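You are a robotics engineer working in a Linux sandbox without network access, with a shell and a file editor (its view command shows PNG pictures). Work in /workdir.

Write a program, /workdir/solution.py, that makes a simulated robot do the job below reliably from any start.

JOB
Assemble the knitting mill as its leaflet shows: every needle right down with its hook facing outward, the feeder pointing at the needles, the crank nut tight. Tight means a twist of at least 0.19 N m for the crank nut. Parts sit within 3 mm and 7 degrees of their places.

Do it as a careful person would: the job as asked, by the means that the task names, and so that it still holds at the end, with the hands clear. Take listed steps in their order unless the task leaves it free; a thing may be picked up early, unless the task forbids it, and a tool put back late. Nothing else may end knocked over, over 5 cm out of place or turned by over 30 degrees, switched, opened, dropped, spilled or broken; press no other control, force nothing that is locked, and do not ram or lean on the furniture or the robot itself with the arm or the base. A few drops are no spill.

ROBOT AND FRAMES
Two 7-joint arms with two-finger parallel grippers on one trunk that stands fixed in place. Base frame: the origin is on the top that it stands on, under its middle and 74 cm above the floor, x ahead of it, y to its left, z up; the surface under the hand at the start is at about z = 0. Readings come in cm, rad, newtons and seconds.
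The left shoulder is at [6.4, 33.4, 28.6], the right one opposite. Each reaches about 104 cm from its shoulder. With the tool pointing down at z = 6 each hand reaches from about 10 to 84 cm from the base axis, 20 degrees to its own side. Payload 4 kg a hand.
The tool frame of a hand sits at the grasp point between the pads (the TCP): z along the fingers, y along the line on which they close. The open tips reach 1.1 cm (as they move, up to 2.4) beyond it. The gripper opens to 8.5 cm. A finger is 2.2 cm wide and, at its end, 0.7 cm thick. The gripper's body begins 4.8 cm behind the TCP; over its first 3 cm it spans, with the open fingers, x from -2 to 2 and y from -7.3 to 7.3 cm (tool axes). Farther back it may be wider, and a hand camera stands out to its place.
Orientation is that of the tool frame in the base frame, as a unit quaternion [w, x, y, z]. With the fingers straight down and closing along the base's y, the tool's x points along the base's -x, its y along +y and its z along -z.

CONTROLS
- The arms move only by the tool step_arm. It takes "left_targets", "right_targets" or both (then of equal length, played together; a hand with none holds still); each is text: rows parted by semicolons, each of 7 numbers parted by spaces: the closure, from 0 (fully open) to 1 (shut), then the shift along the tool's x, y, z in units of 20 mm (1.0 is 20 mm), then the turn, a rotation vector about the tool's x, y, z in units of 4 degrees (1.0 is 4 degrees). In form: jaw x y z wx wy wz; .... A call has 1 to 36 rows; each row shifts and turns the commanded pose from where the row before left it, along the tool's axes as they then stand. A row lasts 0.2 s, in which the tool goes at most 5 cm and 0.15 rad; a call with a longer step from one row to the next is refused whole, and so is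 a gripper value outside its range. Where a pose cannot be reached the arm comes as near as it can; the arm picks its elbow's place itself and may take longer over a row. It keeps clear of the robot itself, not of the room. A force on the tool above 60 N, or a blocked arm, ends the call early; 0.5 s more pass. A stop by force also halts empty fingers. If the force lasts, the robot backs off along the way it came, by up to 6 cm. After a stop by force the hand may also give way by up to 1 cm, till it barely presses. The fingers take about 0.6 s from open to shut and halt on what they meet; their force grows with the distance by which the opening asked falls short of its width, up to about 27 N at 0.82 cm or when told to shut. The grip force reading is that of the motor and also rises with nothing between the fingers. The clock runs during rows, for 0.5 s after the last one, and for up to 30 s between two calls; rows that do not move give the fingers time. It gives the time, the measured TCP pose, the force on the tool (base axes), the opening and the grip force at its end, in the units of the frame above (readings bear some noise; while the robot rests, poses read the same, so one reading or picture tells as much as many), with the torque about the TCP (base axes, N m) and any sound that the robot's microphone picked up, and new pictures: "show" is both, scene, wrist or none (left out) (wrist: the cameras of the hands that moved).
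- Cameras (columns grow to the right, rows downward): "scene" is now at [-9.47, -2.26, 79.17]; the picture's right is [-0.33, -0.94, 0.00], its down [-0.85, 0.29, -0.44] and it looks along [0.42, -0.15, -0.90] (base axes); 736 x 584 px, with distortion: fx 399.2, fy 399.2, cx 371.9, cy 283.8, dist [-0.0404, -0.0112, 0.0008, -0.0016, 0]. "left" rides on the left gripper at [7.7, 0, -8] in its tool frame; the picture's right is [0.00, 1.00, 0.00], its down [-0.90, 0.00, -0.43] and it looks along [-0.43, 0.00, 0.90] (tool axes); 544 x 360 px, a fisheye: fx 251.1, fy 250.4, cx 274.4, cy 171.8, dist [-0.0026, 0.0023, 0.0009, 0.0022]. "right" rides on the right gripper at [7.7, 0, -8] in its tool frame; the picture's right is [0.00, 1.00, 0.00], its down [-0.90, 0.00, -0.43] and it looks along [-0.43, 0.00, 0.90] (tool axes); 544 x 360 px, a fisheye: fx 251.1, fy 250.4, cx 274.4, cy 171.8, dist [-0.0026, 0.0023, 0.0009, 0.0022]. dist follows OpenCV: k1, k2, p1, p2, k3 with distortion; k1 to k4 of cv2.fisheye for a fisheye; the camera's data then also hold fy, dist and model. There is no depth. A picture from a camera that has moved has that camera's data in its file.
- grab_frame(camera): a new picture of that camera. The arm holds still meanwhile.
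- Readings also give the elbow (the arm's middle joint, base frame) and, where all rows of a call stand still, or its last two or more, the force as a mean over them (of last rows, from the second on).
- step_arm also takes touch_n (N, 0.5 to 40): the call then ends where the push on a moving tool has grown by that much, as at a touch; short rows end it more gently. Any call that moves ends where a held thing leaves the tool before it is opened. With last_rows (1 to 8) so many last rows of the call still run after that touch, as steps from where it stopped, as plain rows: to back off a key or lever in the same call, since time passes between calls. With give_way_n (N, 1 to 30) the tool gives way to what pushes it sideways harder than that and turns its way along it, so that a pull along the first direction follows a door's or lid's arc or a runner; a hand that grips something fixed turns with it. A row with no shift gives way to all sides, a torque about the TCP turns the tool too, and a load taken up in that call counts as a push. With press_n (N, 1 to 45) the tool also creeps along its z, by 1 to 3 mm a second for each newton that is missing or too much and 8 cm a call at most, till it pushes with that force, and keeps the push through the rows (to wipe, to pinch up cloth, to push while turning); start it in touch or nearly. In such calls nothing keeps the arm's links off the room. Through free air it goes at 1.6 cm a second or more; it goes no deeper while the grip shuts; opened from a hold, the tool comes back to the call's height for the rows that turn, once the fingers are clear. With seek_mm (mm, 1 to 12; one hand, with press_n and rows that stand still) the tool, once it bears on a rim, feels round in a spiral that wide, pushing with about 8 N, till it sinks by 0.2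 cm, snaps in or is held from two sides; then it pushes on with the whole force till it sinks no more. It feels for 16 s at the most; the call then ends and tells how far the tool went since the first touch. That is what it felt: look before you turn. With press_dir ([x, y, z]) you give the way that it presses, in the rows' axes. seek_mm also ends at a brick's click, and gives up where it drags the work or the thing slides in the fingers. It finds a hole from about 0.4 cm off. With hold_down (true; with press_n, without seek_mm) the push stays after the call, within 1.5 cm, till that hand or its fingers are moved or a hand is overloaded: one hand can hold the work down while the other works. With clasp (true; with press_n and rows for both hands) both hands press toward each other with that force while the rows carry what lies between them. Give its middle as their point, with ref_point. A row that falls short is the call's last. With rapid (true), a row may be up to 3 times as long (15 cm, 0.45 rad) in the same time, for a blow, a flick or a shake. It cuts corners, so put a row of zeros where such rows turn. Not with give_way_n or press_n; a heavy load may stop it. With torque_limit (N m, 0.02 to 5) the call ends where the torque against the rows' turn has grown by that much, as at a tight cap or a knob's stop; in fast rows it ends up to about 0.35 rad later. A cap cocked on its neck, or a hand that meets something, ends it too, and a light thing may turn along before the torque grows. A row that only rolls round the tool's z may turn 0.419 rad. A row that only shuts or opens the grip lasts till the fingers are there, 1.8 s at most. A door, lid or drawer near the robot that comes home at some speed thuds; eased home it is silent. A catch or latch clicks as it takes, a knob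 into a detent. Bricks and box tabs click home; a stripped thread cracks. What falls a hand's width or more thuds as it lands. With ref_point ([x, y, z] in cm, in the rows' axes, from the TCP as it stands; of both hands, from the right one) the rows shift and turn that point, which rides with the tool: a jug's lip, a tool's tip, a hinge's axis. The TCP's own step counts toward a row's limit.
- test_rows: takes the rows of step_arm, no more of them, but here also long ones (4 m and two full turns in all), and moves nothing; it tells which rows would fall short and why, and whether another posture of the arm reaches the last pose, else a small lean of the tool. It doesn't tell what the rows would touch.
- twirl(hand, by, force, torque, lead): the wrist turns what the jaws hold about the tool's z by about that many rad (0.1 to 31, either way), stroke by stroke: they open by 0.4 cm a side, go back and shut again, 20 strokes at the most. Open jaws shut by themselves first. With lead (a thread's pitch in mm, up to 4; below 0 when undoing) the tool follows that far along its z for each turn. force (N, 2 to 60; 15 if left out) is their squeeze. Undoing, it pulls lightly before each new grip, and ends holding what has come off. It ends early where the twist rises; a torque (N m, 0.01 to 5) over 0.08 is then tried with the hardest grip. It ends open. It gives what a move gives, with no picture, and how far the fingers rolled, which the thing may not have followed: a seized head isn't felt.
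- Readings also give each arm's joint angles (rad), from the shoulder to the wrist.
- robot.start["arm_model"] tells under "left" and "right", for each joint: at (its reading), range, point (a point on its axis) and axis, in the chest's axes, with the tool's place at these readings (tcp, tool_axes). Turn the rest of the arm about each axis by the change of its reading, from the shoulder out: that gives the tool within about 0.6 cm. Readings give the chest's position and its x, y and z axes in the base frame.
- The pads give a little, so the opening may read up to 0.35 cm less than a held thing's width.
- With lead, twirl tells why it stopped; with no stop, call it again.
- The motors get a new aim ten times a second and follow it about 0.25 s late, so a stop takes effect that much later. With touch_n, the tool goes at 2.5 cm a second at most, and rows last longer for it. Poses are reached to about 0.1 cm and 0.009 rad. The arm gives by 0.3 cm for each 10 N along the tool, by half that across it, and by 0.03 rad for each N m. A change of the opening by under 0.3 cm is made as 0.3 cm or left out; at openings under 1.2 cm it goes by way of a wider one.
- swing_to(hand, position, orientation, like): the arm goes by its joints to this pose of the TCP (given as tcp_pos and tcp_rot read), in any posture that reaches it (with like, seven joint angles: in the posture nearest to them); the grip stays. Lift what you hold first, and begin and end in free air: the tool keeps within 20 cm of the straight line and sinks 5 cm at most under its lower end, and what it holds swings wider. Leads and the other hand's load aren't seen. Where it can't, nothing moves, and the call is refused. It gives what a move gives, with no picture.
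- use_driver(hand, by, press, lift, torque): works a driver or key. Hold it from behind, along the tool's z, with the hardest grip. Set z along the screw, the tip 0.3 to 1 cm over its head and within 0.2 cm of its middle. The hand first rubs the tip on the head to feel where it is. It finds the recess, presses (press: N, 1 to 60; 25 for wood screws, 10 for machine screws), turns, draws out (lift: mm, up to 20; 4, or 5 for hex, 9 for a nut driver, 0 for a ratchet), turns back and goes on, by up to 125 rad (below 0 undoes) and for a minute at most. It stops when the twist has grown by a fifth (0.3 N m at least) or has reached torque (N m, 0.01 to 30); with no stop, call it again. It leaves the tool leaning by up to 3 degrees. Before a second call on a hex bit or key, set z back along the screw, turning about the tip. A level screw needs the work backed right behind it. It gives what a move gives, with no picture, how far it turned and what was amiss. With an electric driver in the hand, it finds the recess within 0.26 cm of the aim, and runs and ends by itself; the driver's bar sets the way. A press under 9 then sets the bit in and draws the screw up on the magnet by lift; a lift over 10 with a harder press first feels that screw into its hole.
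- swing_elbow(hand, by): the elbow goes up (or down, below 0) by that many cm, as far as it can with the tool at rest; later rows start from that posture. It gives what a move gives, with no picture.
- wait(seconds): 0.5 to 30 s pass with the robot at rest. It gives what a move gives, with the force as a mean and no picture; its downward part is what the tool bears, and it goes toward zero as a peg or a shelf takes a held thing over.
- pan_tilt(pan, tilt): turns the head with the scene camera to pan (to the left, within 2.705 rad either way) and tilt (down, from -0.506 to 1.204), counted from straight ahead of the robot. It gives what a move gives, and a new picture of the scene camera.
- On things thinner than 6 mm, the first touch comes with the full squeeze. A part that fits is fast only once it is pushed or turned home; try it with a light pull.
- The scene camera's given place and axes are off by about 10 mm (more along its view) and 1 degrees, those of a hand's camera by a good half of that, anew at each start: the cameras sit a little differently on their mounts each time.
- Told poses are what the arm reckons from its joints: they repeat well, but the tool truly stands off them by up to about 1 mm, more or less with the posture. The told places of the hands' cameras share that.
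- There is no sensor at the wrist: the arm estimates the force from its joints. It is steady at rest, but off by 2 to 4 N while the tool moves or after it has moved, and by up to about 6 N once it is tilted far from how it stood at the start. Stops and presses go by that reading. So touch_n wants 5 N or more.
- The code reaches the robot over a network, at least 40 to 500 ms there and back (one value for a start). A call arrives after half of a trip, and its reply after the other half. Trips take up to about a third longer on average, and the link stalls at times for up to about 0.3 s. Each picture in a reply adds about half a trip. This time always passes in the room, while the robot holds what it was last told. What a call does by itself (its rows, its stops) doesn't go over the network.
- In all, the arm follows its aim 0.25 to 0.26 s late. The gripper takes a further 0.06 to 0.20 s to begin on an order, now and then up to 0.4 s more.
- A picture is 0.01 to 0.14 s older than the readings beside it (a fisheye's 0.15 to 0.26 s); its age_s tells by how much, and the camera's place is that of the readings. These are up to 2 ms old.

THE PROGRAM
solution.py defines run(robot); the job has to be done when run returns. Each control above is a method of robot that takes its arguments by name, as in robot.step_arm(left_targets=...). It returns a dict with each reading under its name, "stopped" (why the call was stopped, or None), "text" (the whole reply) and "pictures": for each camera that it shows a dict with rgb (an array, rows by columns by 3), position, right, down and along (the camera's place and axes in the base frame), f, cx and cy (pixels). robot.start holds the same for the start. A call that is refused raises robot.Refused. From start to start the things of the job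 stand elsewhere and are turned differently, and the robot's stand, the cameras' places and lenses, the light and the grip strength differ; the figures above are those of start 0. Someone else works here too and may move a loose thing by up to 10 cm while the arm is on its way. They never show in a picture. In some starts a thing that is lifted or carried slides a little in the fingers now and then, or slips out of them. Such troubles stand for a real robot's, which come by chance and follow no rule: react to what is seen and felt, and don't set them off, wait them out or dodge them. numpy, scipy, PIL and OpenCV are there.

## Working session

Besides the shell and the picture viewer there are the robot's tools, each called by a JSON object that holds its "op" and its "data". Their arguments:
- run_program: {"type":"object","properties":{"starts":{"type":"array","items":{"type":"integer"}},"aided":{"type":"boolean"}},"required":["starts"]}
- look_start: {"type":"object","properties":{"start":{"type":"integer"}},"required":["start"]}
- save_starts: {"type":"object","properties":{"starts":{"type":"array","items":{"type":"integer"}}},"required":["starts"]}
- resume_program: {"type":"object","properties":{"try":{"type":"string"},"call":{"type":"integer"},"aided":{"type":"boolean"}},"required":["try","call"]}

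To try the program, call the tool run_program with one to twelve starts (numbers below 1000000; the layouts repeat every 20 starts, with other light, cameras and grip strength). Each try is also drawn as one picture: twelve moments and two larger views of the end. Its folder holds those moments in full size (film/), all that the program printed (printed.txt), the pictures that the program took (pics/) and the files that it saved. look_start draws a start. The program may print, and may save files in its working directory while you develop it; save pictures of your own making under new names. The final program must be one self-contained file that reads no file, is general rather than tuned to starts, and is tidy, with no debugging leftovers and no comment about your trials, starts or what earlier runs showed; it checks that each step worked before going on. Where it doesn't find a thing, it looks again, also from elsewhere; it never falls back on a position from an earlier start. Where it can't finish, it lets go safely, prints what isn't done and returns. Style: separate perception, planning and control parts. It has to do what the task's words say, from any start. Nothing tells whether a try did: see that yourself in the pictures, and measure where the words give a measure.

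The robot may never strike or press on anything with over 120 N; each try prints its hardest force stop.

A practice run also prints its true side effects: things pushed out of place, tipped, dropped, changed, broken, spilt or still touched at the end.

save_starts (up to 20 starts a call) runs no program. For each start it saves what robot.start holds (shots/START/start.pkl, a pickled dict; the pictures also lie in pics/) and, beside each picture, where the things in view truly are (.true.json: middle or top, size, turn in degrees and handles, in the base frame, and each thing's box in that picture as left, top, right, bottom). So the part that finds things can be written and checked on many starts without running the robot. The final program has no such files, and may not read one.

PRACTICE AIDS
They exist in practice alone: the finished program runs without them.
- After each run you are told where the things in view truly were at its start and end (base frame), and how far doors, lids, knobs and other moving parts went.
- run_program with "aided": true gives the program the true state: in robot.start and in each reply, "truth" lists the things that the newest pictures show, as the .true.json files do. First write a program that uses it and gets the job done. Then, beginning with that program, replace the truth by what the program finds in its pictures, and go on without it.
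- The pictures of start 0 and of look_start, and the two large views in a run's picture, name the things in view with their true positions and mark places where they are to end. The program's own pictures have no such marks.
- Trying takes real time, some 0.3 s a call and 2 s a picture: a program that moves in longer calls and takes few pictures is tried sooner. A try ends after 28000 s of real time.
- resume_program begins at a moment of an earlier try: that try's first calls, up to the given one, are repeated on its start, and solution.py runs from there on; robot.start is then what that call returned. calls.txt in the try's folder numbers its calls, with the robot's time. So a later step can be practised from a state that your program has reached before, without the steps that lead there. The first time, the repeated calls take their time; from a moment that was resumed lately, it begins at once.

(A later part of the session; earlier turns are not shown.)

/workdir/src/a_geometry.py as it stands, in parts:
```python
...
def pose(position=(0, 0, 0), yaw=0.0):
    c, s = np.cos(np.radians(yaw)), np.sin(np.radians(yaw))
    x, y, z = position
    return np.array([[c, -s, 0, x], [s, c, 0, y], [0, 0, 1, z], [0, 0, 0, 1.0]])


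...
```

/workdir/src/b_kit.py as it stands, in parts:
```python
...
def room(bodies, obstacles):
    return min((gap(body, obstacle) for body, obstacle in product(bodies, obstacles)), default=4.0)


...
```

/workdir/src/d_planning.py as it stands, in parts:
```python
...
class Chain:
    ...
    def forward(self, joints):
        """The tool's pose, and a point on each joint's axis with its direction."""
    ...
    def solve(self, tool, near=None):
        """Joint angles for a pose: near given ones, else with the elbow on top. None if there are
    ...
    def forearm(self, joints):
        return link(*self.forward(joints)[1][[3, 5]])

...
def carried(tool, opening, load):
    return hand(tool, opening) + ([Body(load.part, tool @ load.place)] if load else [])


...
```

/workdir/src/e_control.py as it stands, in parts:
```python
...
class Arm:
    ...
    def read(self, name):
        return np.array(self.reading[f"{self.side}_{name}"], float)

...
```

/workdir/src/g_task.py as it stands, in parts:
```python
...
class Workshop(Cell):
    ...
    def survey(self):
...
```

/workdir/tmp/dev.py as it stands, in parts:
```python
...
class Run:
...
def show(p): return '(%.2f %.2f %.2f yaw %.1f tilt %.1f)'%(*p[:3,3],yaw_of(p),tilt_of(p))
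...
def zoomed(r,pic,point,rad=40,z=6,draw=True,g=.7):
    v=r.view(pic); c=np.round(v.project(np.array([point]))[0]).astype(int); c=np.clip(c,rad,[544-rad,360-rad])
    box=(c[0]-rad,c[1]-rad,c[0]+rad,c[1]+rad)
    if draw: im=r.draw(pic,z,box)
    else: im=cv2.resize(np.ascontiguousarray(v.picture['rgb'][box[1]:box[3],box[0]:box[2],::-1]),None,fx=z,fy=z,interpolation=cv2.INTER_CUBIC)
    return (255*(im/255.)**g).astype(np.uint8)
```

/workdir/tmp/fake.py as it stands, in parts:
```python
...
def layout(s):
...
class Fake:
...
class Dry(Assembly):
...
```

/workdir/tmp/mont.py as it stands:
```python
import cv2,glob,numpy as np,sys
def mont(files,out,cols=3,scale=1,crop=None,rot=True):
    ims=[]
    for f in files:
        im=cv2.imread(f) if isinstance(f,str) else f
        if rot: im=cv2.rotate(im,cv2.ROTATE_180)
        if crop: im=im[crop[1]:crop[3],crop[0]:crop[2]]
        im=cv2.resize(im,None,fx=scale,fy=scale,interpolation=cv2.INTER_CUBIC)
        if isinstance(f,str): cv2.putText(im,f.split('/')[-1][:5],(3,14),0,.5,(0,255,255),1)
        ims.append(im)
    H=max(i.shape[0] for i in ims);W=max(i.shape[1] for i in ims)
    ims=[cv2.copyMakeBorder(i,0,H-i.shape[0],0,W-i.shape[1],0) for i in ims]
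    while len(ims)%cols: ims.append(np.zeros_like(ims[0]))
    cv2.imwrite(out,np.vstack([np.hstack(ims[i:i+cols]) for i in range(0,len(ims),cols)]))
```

{"op": "run_program", "data": {"starts": [120,121,123,135]}}

```text
start 120: the program ran to its end; ended at 43 s after 12 calls; force stops 0; side effects: none; picture: runs/018_start120/film.png
truly, at the start (base frame, cm): cam ring middle [42.1, 17.2, 2.4], turned 105.0 degrees; needle cylinder middle [15.6, 12.1, 3.7], turned 112.0 degrees; mill needle middle [21.5, -34.9, 5.0], turned -90.0 degrees; mill needle middle [21.5, -39.9, 5.0], turned -90.0 degrees; mill needle middle [21.5, -44.9, 5.0], turned -90.0 degrees; mill needle middle [26.0, -34.9, 5.0], turned -90.0 degrees; mill needle middle [26.0, -39.9, 5.0], turned -90.0 degrees; mill needle middle [26.0, -44.9, 5.0], turned -90.0 degrees; mill needle middle [30.5, -34.9, 5.0], turned -90.0 degrees; mill needle middle [30.5, -39.9, 5.0], turned -90.0 degrees; mill needle middle [30.5, -44.9, 5.0], turned -90.0 degrees; mill needle middle [35.0, -34.9, 5.0], turned -90.0 degrees; mill needle middle [35.0, -39.9, 5.0], turned -90.0 degrees; mill needle middle [35.0, -44.9, 5.0], turned -90.0 degrees; feeder mast middle [46.0, -8.4, 6.0], turned -90.0 degrees; yarn feeder middle [43.9, -19.3, 1.7], turned -153.0 degrees
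truly, at the end (base frame, cm): cam ring middle [42.1, 17.2, 2.4], turned 105.0 degrees; needle cylinder middle [15.6, 12.1, 3.7], turned 112.0 degrees; mill needle middle [21.5, -34.9, 5.0], turned -90.0 degrees; mill needle middle [21.5, -39.9, 5.0], turned -90.0 degrees; mill needle middle [21.5, -44.9, 5.0], turned -90.0 degrees; mill needle middle [26.0, -34.9, 5.0], turned -90.0 degrees; mill needle middle [26.0, -39.9, 5.0], turned -90.0 degrees; mill needle middle [26.0, -44.9, 5.0], turned -90.0 degrees; mill needle middle [30.5, -34.9, 5.0], turned -90.0 degrees; mill needle middle [30.5, -39.9, 5.0], turned -90.0 degrees; mill needle middle [30.5, -44.9, 5.0], turned -90.0 degrees; mill needle middle [35.0, -34.9, 5.0], turned -90.0 degrees; mill needle middle [35.0, -39.9, 5.0], turned -90.0 degrees; mill needle middle [35.0, -44.9, 5.0], turned -90.0 degrees; feeder mast middle [46.0, -8.4, 6.0], turned -90.0 degrees; yarn feeder middle [43.9, -19.3, 1.7], turned -153.0 degrees
Trying again: the left arm has no free way.
Trying again: the mill's base is nowhere to be seen.
Trying again: the mill's base is nowhere to be seen.
ile "solution.py", line 1569, in persist
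    raise Setback("three tries failed")
<run_path>.Setback: three tries failed

  12   42.1 END wall 53s cpu 23s fitted 0 setbacks 4

start 121: the program ran to its end; ended at 62 s after 19 calls; force stops 0; side effects: none; picture: runs/018_start121/film.png
truly, at the start (base frame, cm): cam ring middle [38.1, 34.7, 2.4], turned 57.0 degrees; needle cylinder middle [19.0, 32.3, 3.9], turned -17.0 degrees; mill needle middle [16.5, -19.9, 5.0], turned -90.0 degrees; mill needle middle [16.5, -24.9, 5.0], turned -90.0 degrees; mill needle middle [16.5, -29.9, 5.0], turned -90.0 degrees; mill needle middle [21.0, -19.9, 5.0], turned -90.0 degrees; mill needle middle [21.0, -24.9, 5.0], turned -90.0 degrees; mill needle middle [21.0, -29.9, 5.0], turned -90.0 degrees; mill needle middle [25.5, -19.9, 5.0], turned -90.0 degrees; mill needle middle [25.5, -24.9, 5.0], turned -90.0 degrees; mill needle middle [25.5, -29.9, 5.0], turned -90.0 degrees; mill needle middle [30.0, -19.9, 5.0], turned -90.0 degrees; mill needle middle [30.0, -24.9, 5.0], turned -90.0 degrees; mill needle middle [30.0, -29.9, 5.0], turned -90.0 degrees; feeder mast middle [41.0, 6.6, 6.0], turned -90.0 degrees; yarn feeder middle [41.0, -1.4, 1.7], turned -90.0 degrees
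truly, at the end (base frame, cm): cam ring middle [38.1, 34.7, 2.4], turned 57.0 degrees; needle cylinder middle [19.0, 32.3, 3.9], turned -17.0 degrees; mill needle middle [16.5, -19.9, 5.0], turned -90.0 degrees; mill needle middle [16.5, -24.9, 5.0], turned -90.0 degrees; mill needle middle [16.5, -29.9, 5.0], turned -90.0 degrees; mill needle middle [21.0, -19.9, 5.0], turned -90.0 degrees; mill needle middle [21.0, -24.9, 5.0], turned -90.0 degrees; mill needle middle [21.0, -29.9, 5.0], turned -90.0 degrees; mill needle middle [25.5, -19.9, 5.0], turned -90.0 degrees; mill needle middle [25.5, -24.9, 5.0], turned -90.0 degrees; mill needle middle [25.5, -29.9, 5.0], turned -90.0 degrees; mill needle middle [30.0, -19.9, 5.0], turned -90.0 degrees; mill needle middle [30.0, -24.9, 5.0], turned -90.0 degrees; mill needle middle [30.0, -29.9, 5.0], turned -90.0 degrees; feeder mast middle [41.0, 6.6, 6.0], turned -90.0 degrees; yarn feeder middle [41.0, -1.4, 1.7], turned -90.0 degrees
Trying again: the right camera's views do not agree.
Trying again: the mill's base is nowhere to be seen.
Trying again: the mill's base is nowhere to be seen.
ile "solution.py", line 1569, in persist
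    raise Setback("three tries failed")
<run_path>.Setback: three tries failed

  19   61.8 END wall 76s cpu 30s fitted 0 setbacks 4

start 123: the program ran to its end; ended at 503 s after 147 calls; force stops 0; side effects: none; picture: runs/018_start123/film.png
truly, at the start (base frame, cm): cam ring middle [41.5, 25.1, 2.4], turned -90.0 degrees; needle cylinder middle [25.7, 23.2, 3.9], turned 165.0 degrees; mill needle middle [21.5, -19.9, 5.0], turned -90.0 degrees; mill needle middle [21.5, -24.9, 5.0], turned -90.0 degrees; mill needle middle [21.5, -29.9, 5.0], turned -90.0 degrees; mill needle middle [26.0, -19.9, 5.0], turned -90.0 degrees; mill needle middle [26.0, -24.9, 5.0], turned -90.0 degrees; mill needle middle [26.0, -29.9, 5.0], turned -90.0 degrees; mill needle middle [30.5, -19.9, 5.0], turned -90.0 degrees; mill needle middle [30.5, -24.9, 5.0], turned -90.0 degrees; mill needle middle [30.5, -29.9, 5.0], turned -90.0 degrees; mill needle middle [35.0, -19.9, 5.0], turned -90.0 degrees; mill needle middle [35.0, -24.9, 5.0], turned -90.0 degrees; mill needle middle [35.0, -29.9, 5.0], turned -90.0 degrees; feeder mast middle [46.0, 6.6, 6.0], turned -90.0 degrees; yarn feeder middle [49.7, 4.5, 1.7], turned -94.0 degrees
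truly, at the end (base frame, cm): cam ring middle [32.0, 3.6, 5.6], turned -150.0 degrees; needle cylinder middle [32.1, 3.6, 7.7], turned -180.0 degrees; mill needle middle [21.5, -19.9, 5.0], turned -90.0 degrees; mill needle middle [21.5, -24.9, 5.0], turned -90.0 degrees; mill needle middle [21.5, -29.9, 5.0], turned -90.0 degrees; mill needle middle [26.0, -19.9, 5.0], turned -90.0 degrees; mill needle middle [26.0, -24.9, 5.0], turned -90.0 degrees; mill needle middle [26.0, -29.9, 5.0], turned -90.0 degrees; mill needle middle [30.5, -19.9, 5.0], turned -90.0 degrees; mill needle middle [30.5, -24.9, 5.0], turned -90.0 degrees; mill needle middle [30.5, -29.9, 5.0], turned -90.0 degrees; mill needle middle [35.0, -19.9, 5.0], turned -90.0 degrees; mill needle middle [35.0, -24.9, 5.0], turned -90.0 degrees; mill needle middle [35.0, -29.9, 5.0], turned -90.0 degrees; feeder mast middle [46.0, 6.6, 6.0], turned -90.0 degrees; yarn feeder middle [49.7, 4.5, 1.7], turned -94.0 degrees
Trying again: the crank slipped out of the fingers.
Trying again: the crank nut does not become tight.
Trying again: the crank nut is nowhere to be seen.
Trying again: neither hand can take the crank nut.
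ile "solution.py", line 1569, in persist
    raise Setback("three tries failed")
<run_path>.Setback: three tries failed

 147  503.2 END wall 527s cpu 30s fitted 3 setbacks 5

start 135: the program ran to its end; ended at 994 s after 349 calls; force stops 0; side effects: none; picture: runs/018_start135/film.png
truly, at the start (base frame, cm): cam ring middle [44.4, 27.4, 2.4], turned 79.0 degrees; needle cylinder middle [17.7, 20.9, 3.9], turned -84.0 degrees; mill needle middle [21.5, -24.9, 5.0], turned -90.0 degrees; mill needle middle [21.5, -29.9, 5.0], turned -90.0 degrees; mill needle middle [21.5, -34.9, 5.0], turned -90.0 degrees; mill needle middle [26.0, -24.9, 5.0], turned -90.0 degrees; mill needle middle [26.0, -29.9, 5.0], turned -90.0 degrees; mill needle middle [26.0, -34.9, 5.0], turned -90.0 degrees; mill needle middle [30.5, -24.9, 5.0], turned -90.0 degrees; mill needle middle [30.5, -29.9, 5.0], turned -90.0 degrees; mill needle middle [30.5, -34.9, 5.0], turned -90.0 degrees; mill needle middle [35.0, -24.9, 5.0], turned -90.0 degrees; mill needle middle [35.0, -29.9, 5.0], turned -90.0 degrees; mill needle middle [35.0, -34.9, 5.0], turned -90.0 degrees; feeder mast middle [46.0, 1.6, 6.0], turned -90.0 degrees; yarn feeder middle [45.2, -8.0, 1.7], turned 85.0 degrees
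truly, at the end (base frame, cm): cam ring middle [32.1, -1.4, 5.6], turned 17.0 degrees; needle cylinder middle [32.0, -1.4, 7.7], turned -90.0 degrees; mill needle middle [27.9, -3.7, 10.9], turned -150.0 degrees; mill needle middle [29.6, -5.5, 10.9], turned -120.0 degrees; mill needle middle [32.0, -6.2, 10.9], turned -90.0 degrees; mill needle middle [36.8, -1.4, 10.9], turned 0.0 degrees; mill needle middle [36.2, -3.8, 10.9], turned -30.0 degrees; mill needle middle [34.4, -5.5, 10.9], turned -60.0 degrees; mill needle middle [27.9, 1.0, 10.9], turned 150.0 degrees; mill needle middle [27.2, -1.4, 10.9], turned 180.0 degrees; mill needle middle [36.2, 1.0, 10.9], turned 30.0 degrees; mill needle middle [34.4, 2.8, 10.9], turned 60.0 degrees; mill needle middle [29.7, 2.8, 10.9], turned 120.0 degrees; mill needle middle [32.0, 3.4, 10.9], turned 90.0 degrees; feeder mast middle [32.0, 7.8, 9.2], turned -90.0 degrees; yarn feeder middle [32.0, 6.7, 13.4], turned -89.0 degrees
the crank nut does not sit in its place
 349  993.9 END wall 1094s cpu 36s fitted 18 setbacks 0
```

```bash
cd /workdir; ./lg 018_start120 0 4 all | cut -c1-130; echo; ./lg 018_start121 0 13 all| cut -c1-130; echo; ./lg 018_start123 60 140 all | grep -v "^[0-9]* \. step_ .  \[" | cut -c1-170
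```

```text
0 find p0 base q0.84 n244 (31.70 -11.36 5.55 y-.0 t0.0)  3.5s
0 find p0 base q0.42 n199 (32.32 -33.20 4.14 y-3.5 t0.0)  3.5s
0 find p0 base q0.34 n203 (-4.19 33.00 4.52 y1.0 t0.0)  3.5s
1 . swing l {'by': 12} [45.46 -6.54 37.11] F[0 -0 0] op8.53  
2 . step_ l  [40.65 -6.57 27.52] F[1 0 0] op8.53  
3 . swing r {'by': 12} [40.78 -49.77 33.73] F[0 -0 0] op8.53  
4 . step_ r  [40.63 -49.81 27.54] F[0 0 2] op8.53  
4 SETBACK the left arm has no free way
4 find p0 base q0.34 n203 (-4.21 32.98 4.63 y1.0 t0.0)  1.8s

0 find p0 base q0.76 n271 (27.57 3.90 6.33 y-.0 t0.0)  2.6s
0 find p0 base q0.36 n180 (22.80 -28.45 4.46 y176.7 t0.0)  2.6s
1 . swing l {'by': 12} [37.60 1.58 35.67] F[0 0 0] op8.5  
2 . step_ l  [36.51 1.54 28.30] F[0 3 3] op8.5  
3 . swing r {'by': 12} [43.78 -42.22 27.86] F[-0 1 1] op8.5  
4 . step_ r  [36.53 -42.24 27.80] F[-0 1 1] op8.5  
5 . swing l  [33.59 52.91 30.36] F[2 2 0] op8.5  
6 . swing r  [27.50 3.00 21.69] F[-0 1 1] op8.5  
7 fit p1 base q0.49 n453 (26.92 2.55 5.61 y-.4 t1.1) d[.09 .43 -.72 -1.05 .35 -.38]
7 fit p1 base q0.54 n446 (27.10 3.12 4.83 y-.5 t1.6) d[.17 .57 -.78 -.15 -1.35 -.14]
8 . swing r  [26.11 1.52 21.68] F[-0 2 0] op8.5  
9 fit p2 base q0.97 n512 (26.79 4.15 3.91 y-.3 t0.6) d[-.30 .26 -.92 .20 -.60 .26]
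9 fit p2 base q0.97 n512 (26.79 4.15 3.91 y-.3 t0.6) d[0 0 0 0 0 0]
10 . swing r  [27.58 -.01 21.65] F[0 0 -0] op8.5  
11 fit p3 base q0.93 n416 (26.37 3.48 3.88 y-.4 t0.7) d[-.09 0 -.03 .47 .47 -.12]
11 fit p3 base q0.93 n416 (26.37 3.48 3.88 y-.4 t0.7) d[0 0 0 0 0 0]
11 mount d[.20 .04 -.34 -.57 .43 .13] base (26.70 3.34 4.30 y-.3 t0.0) misfit 23.5
11 SETBACK the right camera's views do not agree
12 find p4 base q0.42 n147 (30.79 53.80 3.19 y90.8 t0.0)  2.0s

61 refit p17 crank q0.82 n131 (46.04 -9.91 1.11 y-89.3 t0.0) d[.07 -.17 .01 0 0 .03]
63 . step_ r {'touch_n': 8} [46.09 -10.10 3.83] F[2 -2 1] op3.36  
64 refit p18 crank q0.68 n146 (46.06 -9.91 1.10 y-89.7 t0.0) d[.02 0 0 0 0 -.40]
67 . swing r  [38.97 -8.80 11.24] F[1 -0 -1] op0.0 stopped (right hand): the held thing left the tool; the commanded pose 
67 SETBACK the crank slipped out of the fingers
68 == CHECKPOINT step 2 crank
70 find p19 crank q0.84 n98 (39.96 -8.02 4.53 y-132.5 t0.0) 
70 plan crank right w2.18 lean0 at [39.8 -8.2 7.0] cam[.7 .7] to base [0 -13] seat180
73 refit p20 crank q0.76 n133 (39.93 -8.11 4.31 y-132.6 t0.0) d[-.03 -.09 0 0 0 -.17]
75 . step_ r {'touch_n': 8} [39.80 -8.27 6.97] F[1 1 0] op3.4  
76 refit p21 crank q0.63 n147 (39.95 -8.20 4.31 y-133.5 t0.0) d[.02 -.09 0 0 0 -.88]
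79 . swing r  [31.84 -9.18 13.73] F[1 -1 -1] op2.21  
80 held p22 crank q0.87 n105 (32.00 -9.22 11.08 y-179.7 t0.2) d[.02 .04 -.04 -.12 .10 -.14]
80 track p22 base q0.85 n247 (31.97 3.54 4.30 y0.3 t0.0) d[-.03 -.09 0 0 0 .44]
82 . step_ r {'press_n': 10} [31.89 -9.19 7.78] F[-0 -3 10] op2.21  
85 fit p23 crank q0.75 n126 (32.06 -9.20 5.25 y-179.4 t1.7) d[.02 .04 .11 -.67 -1.55 .30]
85 == CHECKPOINT step 3 crank nut
85 plan crank nut right w2.4 lean0 at [43.6 -23.8 3.9] cam[.0 -1.0] to base [0 -13] seat0
86 . swing r  [43.63 -23.73 9.84] F[1 -1 -0] op2.83  
88 refit p24 crank nut q0.96 n53 (43.48 -23.23 1.11 y-.2 t0.0) d[-.17 .56 .01 0 0 -.15]
90 . step_ r {'touch_n': 8} [43.52 -23.22 3.95] F[1 -2 -0] op3.63  
91 refit p25 crank nut q0.75 n83 (43.49 -23.27 1.29 y-.2 t0.6) d[.01 -.05 .19 .63 -.12 -.03]
95 . swing r  [31.99 -9.18 11.94] F[-0 -1 -2] op2.48  
97 held p26 crank nut q0.70 n67 (31.99 -9.27 8.94 y0.4 t0.5) d[0 .04 .01 .09 -.15 0]
97 track p26 base q0.59 n175 (31.88 3.50 4.30 y0.7 t0.0) d[-.09 -.04 0 0 0 .45]
99 . step_ r {'press_n': 10} [32.08 -9.20 10.61] F[0 -1 8] op2.48  
100 . step_ r {'press_n': 10, 'seek_mm': 3} [32.05 -8.95 9.74] F[2 -1 1] op2.48 stopped in row 4 (right hand): it sank and bears again, or is held fro
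102 . twirl r {'by': 25, 'torque': .3} [32.11 -9.21 10.05] F[1 -1 -0] op3.73  ['fingers rolled: 14.137']
103 . twirl r {'by': 25, 'torque': .3} [31.98 -9.23 10.00] F[0 -2 -0] op3.63  ['fingers rolled: 15.708']
104 . twirl r {'by': 25, 'torque': .3} [32.05 -9.21 10.23] F[1 -2 -0] op0.0 the grip shut on nothing ['fingers rolled: 9.425']
105 . twirl r {'by': 25, 'torque': .3} [32.07 -9.22 10.24] F[1 -2 -0] op0.0 the jaws are shut, and hold nothing ['fingers rolled: .0']
106 . twirl r {'by': 25, 'torque': .3} [32.07 -9.21 10.24] F[1 -2 0] op0.0 the jaws are shut, and hold nothing ['fingers rolled: .0']
106 SETBACK the crank nut does not become tight
107 == CHECKPOINT step 3 crank nut
109 find p27 crank nut none
111 find p28 crank nut none
112 . swing r  [21.67 -8.91 20.47] F[1 1 -2] op0.0  
113 find p29 crank nut none
114 . swing r  [37.82 -26.46 20.43] F[1 1 -1] op0.0  
115 find p30 crank nut none
116 . swing r  [21.76 -26.65 20.48] F[1 -1 -1] op0.0  
117 find p31 crank nut q0.67 n18 (32.18 -7.04 4.37 y0.0 t0.0) 
118 . swing r  [37.44 11.31 20.47] F[0 -1 -0] op0.0  
119 find p32 crank nut none
120 . swing r  [21.45 11.05 20.48] F[2 -1 -1] op0.0  
121 find p33 crank nut q0.60 n15 (33.97 -16.29 1.13 y0.0 t0.0) 
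122 . swing r  [38.47 -45.47 28.28] F[1 -1 -0] op0.0  
123 . swing l  [37.21 31.83 20.43] F[1 -0 -0] op2.65  
124 find p34 crank nut none
125 . swing l  [21.84 31.72 20.48] F[1 -0 -1] op2.65  
126 find p35 crank nut none
126 SETBACK the crank nut is nowhere to be seen
126 == CHECKPOINT step 3 crank nut
128 find p36 crank nut none
130 find p37 crank nut none
131 . swing l  [37.89 31.90 20.44] F[-0 -0 -1] op2.65  
132 find p38 crank nut none
133 . swing l  [22.05 11.67 20.51] F[1 -1 -0] op2.65  
134 find p39 crank nut none
135 . swing l  [38.09 11.98 20.46] F[0 -1 -1] op2.65  
136 find p40 crank nut none
137 . swing l  [22.43 -8.68 20.44] F[1 -1 -1] op2.65  
138 find p41 crank nut q0.77 n13 (34.03 -9.30 4.35 y-.0 t0.0) 
139 . swing l  [38.45 -8.39 20.40] F[1 -1 -0] op2.65  
140 find p42 crank nut q0.64 n14 (32.39 -9.20 4.33 y-.0 t0.0) 
```

```bash
cd /workdir && ./lg 018_start135 60 130 all | awk '/step 3/,/step 4/' | grep -v "^[0-9]* \. step_ .  \[" | cut -c1-170; ./lg 018_start135 0 400 all | awk '/CHECKPOINT/{printf "\n%s %s:",$5,$6} /press_n/{printf " P"} /seek/{printf "s"}'
```

```text
76 == CHECKPOINT step 3 crank nut
76 plan crank nut right w2.4 lean0 at [42.6 -28.2 3.9] cam[.0 1.0] to base [0 -13] seat30
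77 . swing r  [42.60 -28.21 9.86] F[1 -2 2] op2.84  
79 refit p21 crank nut q0.40 n48 (42.76 -27.90 1.11 y0.0 t0.0) d[.12 .31 .01 0 0 0]
79 find p21 crank nut q0.91 n46 (47.53 -23.12 1.28 y0.0 t0.0) 
79 refit p21 crank nut q0.93 n46 (47.58 -23.14 1.11 y0.0 t0.0) d[.05 -.03 -.17 0 0 0]
79 plan crank nut right w2.4 lean0 at [47.6 -23.1 3.9] cam[-.0 1.0] to base [0 -13] seat30
81 refit p22 crank nut q0.94 n48 (47.44 -23.21 1.11 y0.0 t0.0) d[-.14 -.07 0 0 0 .02]
83 . step_ r {'touch_n': 8} [47.41 -23.24 3.94] F[1 -3 0] op3.64  
84 refit p23 crank nut q0.81 n75 (47.49 -23.37 1.11 y-.4 t0.0) d[.05 -.16 0 0 0 -.40]
87 . swing r  [31.86 -14.18 13.84] F[1 -3 -1] op2.39  
88 held p24 crank nut q0.78 n58 (31.84 -14.13 10.93 y29.5 t0.3) d[.18 .02 .07 .09 -.17 .02]
88 track p24 base q0.77 n211 (32.00 -1.44 4.31 y-.5 t0.0) d[-.05 .03 0 0 0 -.03]
90 . step_ r {'press_n': 10} [31.88 -14.22 10.92] F[-2 -2 9] op2.39  
91 . step_ r {'press_n': 10, 'seek_mm': 3} [32.00 -14.36 10.02] F[1 -2 3] op2.39 stopped in row 4 (right hand): it sank and bears again, or is held fr
93 . twirl r {'by': 25, 'torque': .3} [31.96 -14.17 10.26] F[1 -3 -1] op3.77  ['fingers rolled: 17.977']
94 . twirl r {'by': 25, 'torque': .3} [31.92 -14.24 10.03] F[1 -1 0] op3.77  ['fingers rolled: 15.708']
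95 . twirl r {'by': 25, 'torque': .3} [31.93 -14.26 9.91] F[1 -3 0] op3.68 the twist at the wrist rose to the torque asked for ['fingers rolled: 10.00
98 fit p25 crank nut q0.96 n45 (31.90 -14.22 6.80 y29.5 t2.5) d[.01 .01 .45 1.83 1.71 0]
98 == CHECKPOINT step 4 needle

0 cam: P
1 cyl: P
2 crank: P Ps
3 crank: P Ps
4 needle: P
5 needle: P
6 needle: P
7 needle: P P
8 needle: P
9 needle: P P
10 needle: P P
11 needle: P
12 needle: P
13 needle: P P
14 needle: P P
15 needle: P P
16 feeder: P
17 yarn: P
```

```bash
cd /workdir && W=200 ./lg 018_start123 98 103 all; W=200 ./lg 018_start135 89 97 all | grep "step_\|twirl"; ./lg 012 60 125 all | grep -B4 -A5 twirl | cut -c1-150; cat > tmp/t25.py <<'EOF'
exec(open('/workdir/tmp/dev.py').read())
ims=[]
for n,ps,pt in (('018_start123',(26,27,29,41),[32,-9.2,6.8]),('018_start135',(24,25),[32,-14.2,6.8])):
    r=Run(n)
    for p in ps: ims.append(zoomed(r,p,np.array(pt),rad=45,z=4,draw=False))
mont(ims,'tmp/v025.png',cols=3,rot=False,scale=.9)
EOF
python tmp/t25.py
```

```text
98 . step_ r  [32.07 -9.22 10.80] F[1 -1 0] op2.48  
99 . step_ r {'press_n': 10} [32.08 -9.20 10.61] F[0 -1 8] op2.48  
100 . step_ r {'press_n': 10, 'seek_mm': 3} [32.05 -8.95 9.74] F[2 -1 1] op2.48 stopped in row 4 (right hand): it sank and bears again, or is held fro 
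101 . step_ r  [32.04 -8.97 10.04] F[2 -1 -1] op2.48  
102 . twirl r {'by': 25, 'torque': .3} [32.11 -9.21 10.05] F[1 -1 -0] op3.73  ['fingers rolled: 14.137']
103 . twirl r {'by': 25, 'torque': .3} [31.98 -9.23 10.00] F[0 -2 -0] op3.63  ['fingers rolled: 15.708']
89 . step_ r  [31.86 -14.29 11.10] F[0 -2 1] op2.39  
90 . step_ r {'press_n': 10} [31.88 -14.22 10.92] F[-2 -2 9] op2.39  
91 . step_ r {'press_n': 10, 'seek_mm': 3} [32.00 -14.36 10.02] F[1 -2 3] op2.39 stopped in row 4 (right hand): it sank and bears again, or is held fro 
92 . step_ r  [32.04 -14.32 10.34] F[0 -2 0] op2.39  
93 . twirl r {'by': 25, 'torque': .3} [31.96 -14.17 10.26] F[1 -3 -1] op3.77  ['fingers rolled: 17.977']
94 . twirl r {'by': 25, 'torque': .3} [31.92 -14.24 10.03] F[1 -1 0] op3.77  ['fingers rolled: 15.708']
95 . twirl r {'by': 25, 'torque': .3} [31.93 -14.26 9.91] F[1 -3 0] op3.68 the twist at the wrist rose to the torque asked for ['fingers rolled: 10.001']
96 . step_ r  [31.93 -14.26 9.91] F[1 -3 0] op3.08  
97 . step_ r  [31.90 -14.27 15.93] F[1 -3 0] op3.08  
76 track p19 base q0.84 n209 (32.05 3.64 4.30 y-.5 t0.0) d[-.04 .01 0 0 0 -.28]
77 . step_ r  [31.87 -9.06 13.88] F[-0 0 0] op2.39  
78 . step_ r {'touch_n': 8} [31.95 -9.16 9.66] F[0 1 2] op2.39 stopped in row 11 (right hand): the force on the tool changed by as mu 
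79 . step_ r {'press_n': 10} [31.95 -9.16 9.66] F[1 -1 9] op2.39  
80 . twirl r {'by': 25, 'torque': .3} [31.87 -9.12 9.20] F[-1 0 0] op3.75  ['fingers rolled: 17.977']
81 . twirl r {'by': 25, 'torque': .3} [31.86 -9.15 8.80] F[-2 1 0] op3.73  ['fingers rolled: 16.057']
82 . twirl r {'by': 25, 'torque': .3} [31.90 -9.18 8.82] F[-1 2 0] op3.63 the twist at the wrist rose to the torque asked for ['fingers rolled: 4.869'
83 . step_ r  [31.90 -9.18 8.82] F[-1 2 0] op3.04  
84 . step_ r  [31.94 -9.19 14.85] F[-0 1 -0] op3.04  
85 fit p20 crank nut q0.85 n41 (31.95 -9.17 6.41 y29.5 t2.3) d[.02 -.03 .05 1.14 2.01 .01]
85 == CHECKPOINT step 4 needle
85 plan needle 1 right w0.9 lean20 at [21.6 -29.8 9.1] cam[.9 -.0] seat-120
```

View /workdir/tmp/v025.png

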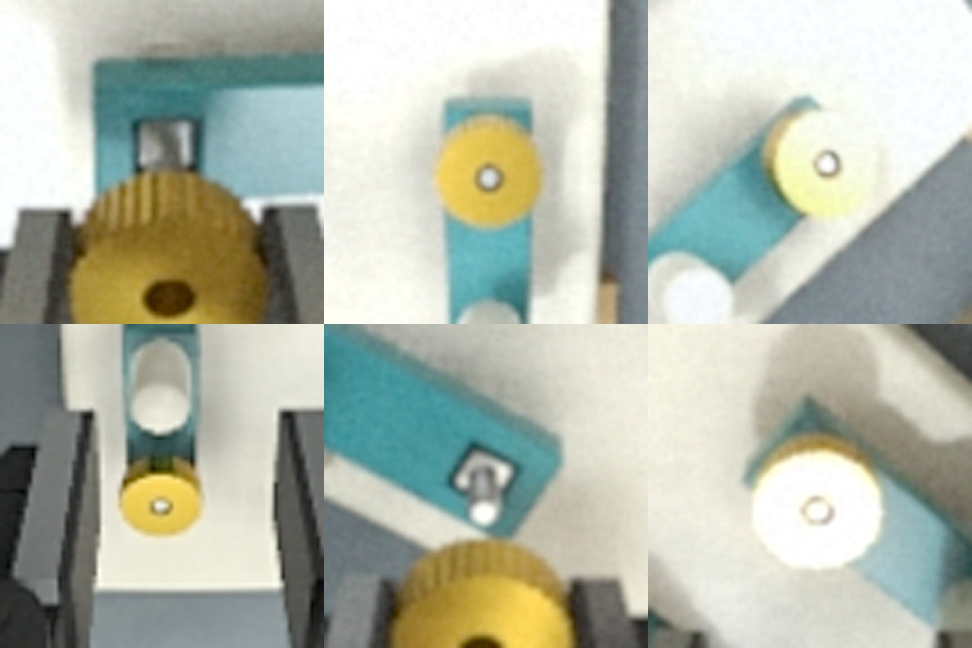

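```bash
cd /workdir; cat > tmp/t26.py <<'EOF'
import sys; sys.argv=['x']
exec(open('/workdir/tmp/fake.py').read().split("if __name__")[0])
_cr=crossing
def crossing(arm,target,obs):
    r=_cr(arm,target,obs)
    if r is None:
        print('no way',arm.side,show(arm.aim),show(target),arm.joints)
        q=arm.chain.solve(target)
        for x in np.linspace(arm.joints,q,8):
            t,p,_=arm.chain.forward(x); b=carried(t,8.5,None)
            print(show(t),p[3],[(o.part.name,round(room(b,[o]),1)) for o in obs.things+obs.zones if room(b,[o])<2],round(room([arm.chain.forearm(x)],obs.zones[:1]),1))
    return r
f=Fake(0); j=Dry(f); j.L=dict(layout(0)); j.L['base']=pose((31.7,-11.36,5.55))
try: j.survey()
except Setback as e: print(e)
EOF
python tmp/t26.py
```

```text
no way left (40.70 -5.44 27.55 yaw 0.0 tilt 180.0) (37.70 37.64 29.55 yaw 0.0 tilt 180.0) [ 0.86  0.52  0.04  1.26 -0.02  1.36  2.33]
(40.69 -5.35 27.50 yaw -130.4 tilt 179.9) [20.15 17.45 65.04] [] 4.0
(43.73 1.55 28.32 yaw -13.2 tilt 179.9) [20.35 21.27 66.37] [] 2.9
(45.47 8.55 28.97 yaw 18.8 tilt 179.8) [19.72 24.84 67.53] [] 2.3
(45.97 15.42 29.45 yaw 24.4 tilt 179.8) [18.35 27.99 68.51] [('bounds', np.float64(1.6))] 1.8
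(45.30 21.93 29.74 yaw 22.3 tilt 179.8) [16.34 30.57 69.31] [('bounds', np.float64(1.3))] 1.8
(43.60 27.91 29.86 yaw 17.2 tilt 179.8) [13.86 32.45 69.93] [('bounds', np.float64(1.4))] 1.9
(41.00 33.18 29.80 yaw 10.6 tilt 179.9) [11.07 33.57 70.36] [] 3.1
(37.70 37.64 29.55 yaw -164.4 tilt 180.0) [ 8.16 33.87 70.61] [] 4.0
the left arm has no free way
```

```bash
cd /workdir && ./lg 018_start135 98 349 all | grep "plan\|held\|track p.* cyl\|press_n\|fit p.* needle q.* 7\.\|mast\|feeder" | grep -v "CHECKP" | sed -E 's/\. step_ . \{.press_n.: 10\}/   P/; s/ t[0-9.]+\)/)/; s/ to cyl.*seat/ seat/; s/ op[0-9.]+ *$//' | cut -c1-110 | awk '/plan/{n++} n<=7 || n>=13'
```

```text
98 plan needle 1 right w0.9 lean20 at [22.3 -35.0 9.2] cam[.9 .0] seat-90
109 held p28 needle q0.71 n51 (31.94 -6.36 11.80 y-90.4) d[0 .02 0 -.23 .10 .02]
109 track p28 cyl q0.91 n393 (31.87 -1.44 4.90 y-.3) d[-.07 .11 0 0 0 -.12]
111    P [32.41 -6.21 15.08] F[-1 -2 10]
114 fit p29 needle q0.82 n28 (31.84 -6.25 7.02 y-90.5) d[0 0 .01 .10 -.12 -.14]
114 plan needle 2 right w0.9 lean20 at [21.9 -29.9 9.2] cam[.9 -.0] seat-120
125 held p32 needle q0.75 n51 (29.44 -5.58 11.85 y-120.3) d[0 .02 0 -.13 0 .01]
125 track p32 cyl q0.90 n372 (31.91 -1.35 4.91 y-.1) d[.04 .09 0 0 0 .20]
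127    P [29.94 -5.72 15.32] F[1 -2 2]
130 fit p33 needle q0.83 n23 (29.50 -5.51 7.03 y-120.6) d[0 0 .03 -.35 .13 -.42]
130 plan needle 3 right w0.6 lean20 at [21.4 -24.3 8.7] cam[.0 .9] seat-150
142 held p36 needle q0.87 n39 (27.64 -3.78 11.79 y-150.2) d[0 .03 0 .12 -1.20 0]
142 track p36 cyl q0.93 n371 (31.96 -1.43 4.90 y-.3) d[.05 -.08 0 0 0 -.17]
144    P [28.22 -3.54 14.60] F[-1 -3 11]
147 plan needle 4 right w0.9 lean10 at [26.1 -35.1 9.1] cam[1.0 -.0] seat-60
158 held p40 needle q0.74 n43 (34.50 -5.47 11.79 y-60.6) d[0 .02 0 -.11 1.50 .01]
158 track p40 cyl q0.86 n376 (31.93 -1.39 4.90 y-.2) d[-.03 .04 0 0 0 .14]
160    P [34.62 -5.44 15.53] F[-0 -3 1]
161 . step_ r {'press_n': 20} [34.63 -5.40 15.08] F[-3 -6 20]
164 fit p41 needle q0.73 n26 (34.30 -5.53 7.03 y-59.4) d[-.03 .04 .03 .51 .22 .76]
164 plan needle 5 right w0.6 lean20 at [25.8 -29.4 8.7] cam[-.0 -.9] seat-30
176 held p44 needle q0.44 n9 (33.93 -2.54 11.75 y-30.3) d[0 0 0 0 -.30 0]
176 track p44 cyl q0.93 n185 (32.01 -1.49 4.90 y0.0) d[.08 -.10 0 0 0 .21]
179    P [35.77 -3.61 14.54] F[0 -4 6]
182 plan needle 6 right w0.6 lean10 at [26.0 -24.8 8.6] cam[.0 1.0] seat0
195 held p48 needle q0.82 n33 (36.80 -1.45 11.83 y-.3) d[0 .01 0 -.05 -.60 0]
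195 track p48 cyl q0.91 n378 (31.96 -1.46 4.90 y-.1) d[-.05 .02 0 0 0 -.09]
197    P [36.44 -1.47 15.61] F[2 -2 2]
198 . step_ r {'press_n': 20} [36.51 -1.44 14.44] F[-2 -7 20]
201 plan needle 7 right w0.6 lean0 at [30.4 -35.0 8.5] cam[-.0 -1.0] seat30
213 held p52 needle q0.81 n27 (36.15 .91 11.82 y30.0) d[0 .01 0 -.19 0 .01]
213 track p52 cyl q0.79 n204 (31.87 -1.49 4.90 y-.5) d[-.08 -.03 0 0 0 -.47]
215    P [36.00 .86 14.85] F[1 -3 2]
216 . step_ r {'press_n': 20} [36.06 .90 14.35] F[-2 -5 21]
311 plan feeder mast right w1.2 lean0 at [45.9 1.5 9.0] cam[.0 1.0] to base [0 9] seat0
315 fit p74 mast holder q0.83 n87 (45.94 1.51 1.10 y-.3) d[.02 .05 0 0 0 -.16]
318 fit p75 mast holder q0.80 n133 (46.00 1.53 1.10 y-.3) d[-.03 .02 0 0 .01 .07]
324 held p76 feeder mast q0.56 n54 (32.08 7.76 7.43 y-.3) d[0 .02 0 .07 0 .01]
326    P [31.97 7.69 12.31] F[0 -3 1]
329 fit p77 feeder mast q0.76 n51 (31.94 7.73 4.27 y-.8) d[-.03 .01 -.04 .41 .24 -.28]
329 plan yarn feeder right w2.18 lean0 at [45.2 -9.0 3.8] cam[-.1 -1.0] to feeder mast [0 0] seat-90
335 refit p78 yarn feeder q0.91 n77 (45.07 -9.02 1.11 y85.1) d[-.18 -.05 .01 0 0 -.66]
338 refit p79 yarn feeder q0.77 n103 (45.06 -9.08 1.11 y84.9) d[0 -.05 0 0 0 -.22]
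343 held p80 yarn feeder q0.92 n71 (32.04 7.65 16.98 y-90.8) d[-.05 .02 .39 -.01 .87 .21]
343 track p80 feeder mast q0.88 n41 (32.00 7.70 4.31 y0.9) d[.03 -.02 0 0 0 1.41]
345    P [32.00 7.70 15.92] F[0 -3 2]
348 fit p81 yarn feeder q0.97 n73 (31.99 7.70 12.91 y-89.0) d[-.01 -.01 .10 1.10 -.03 .16]
```

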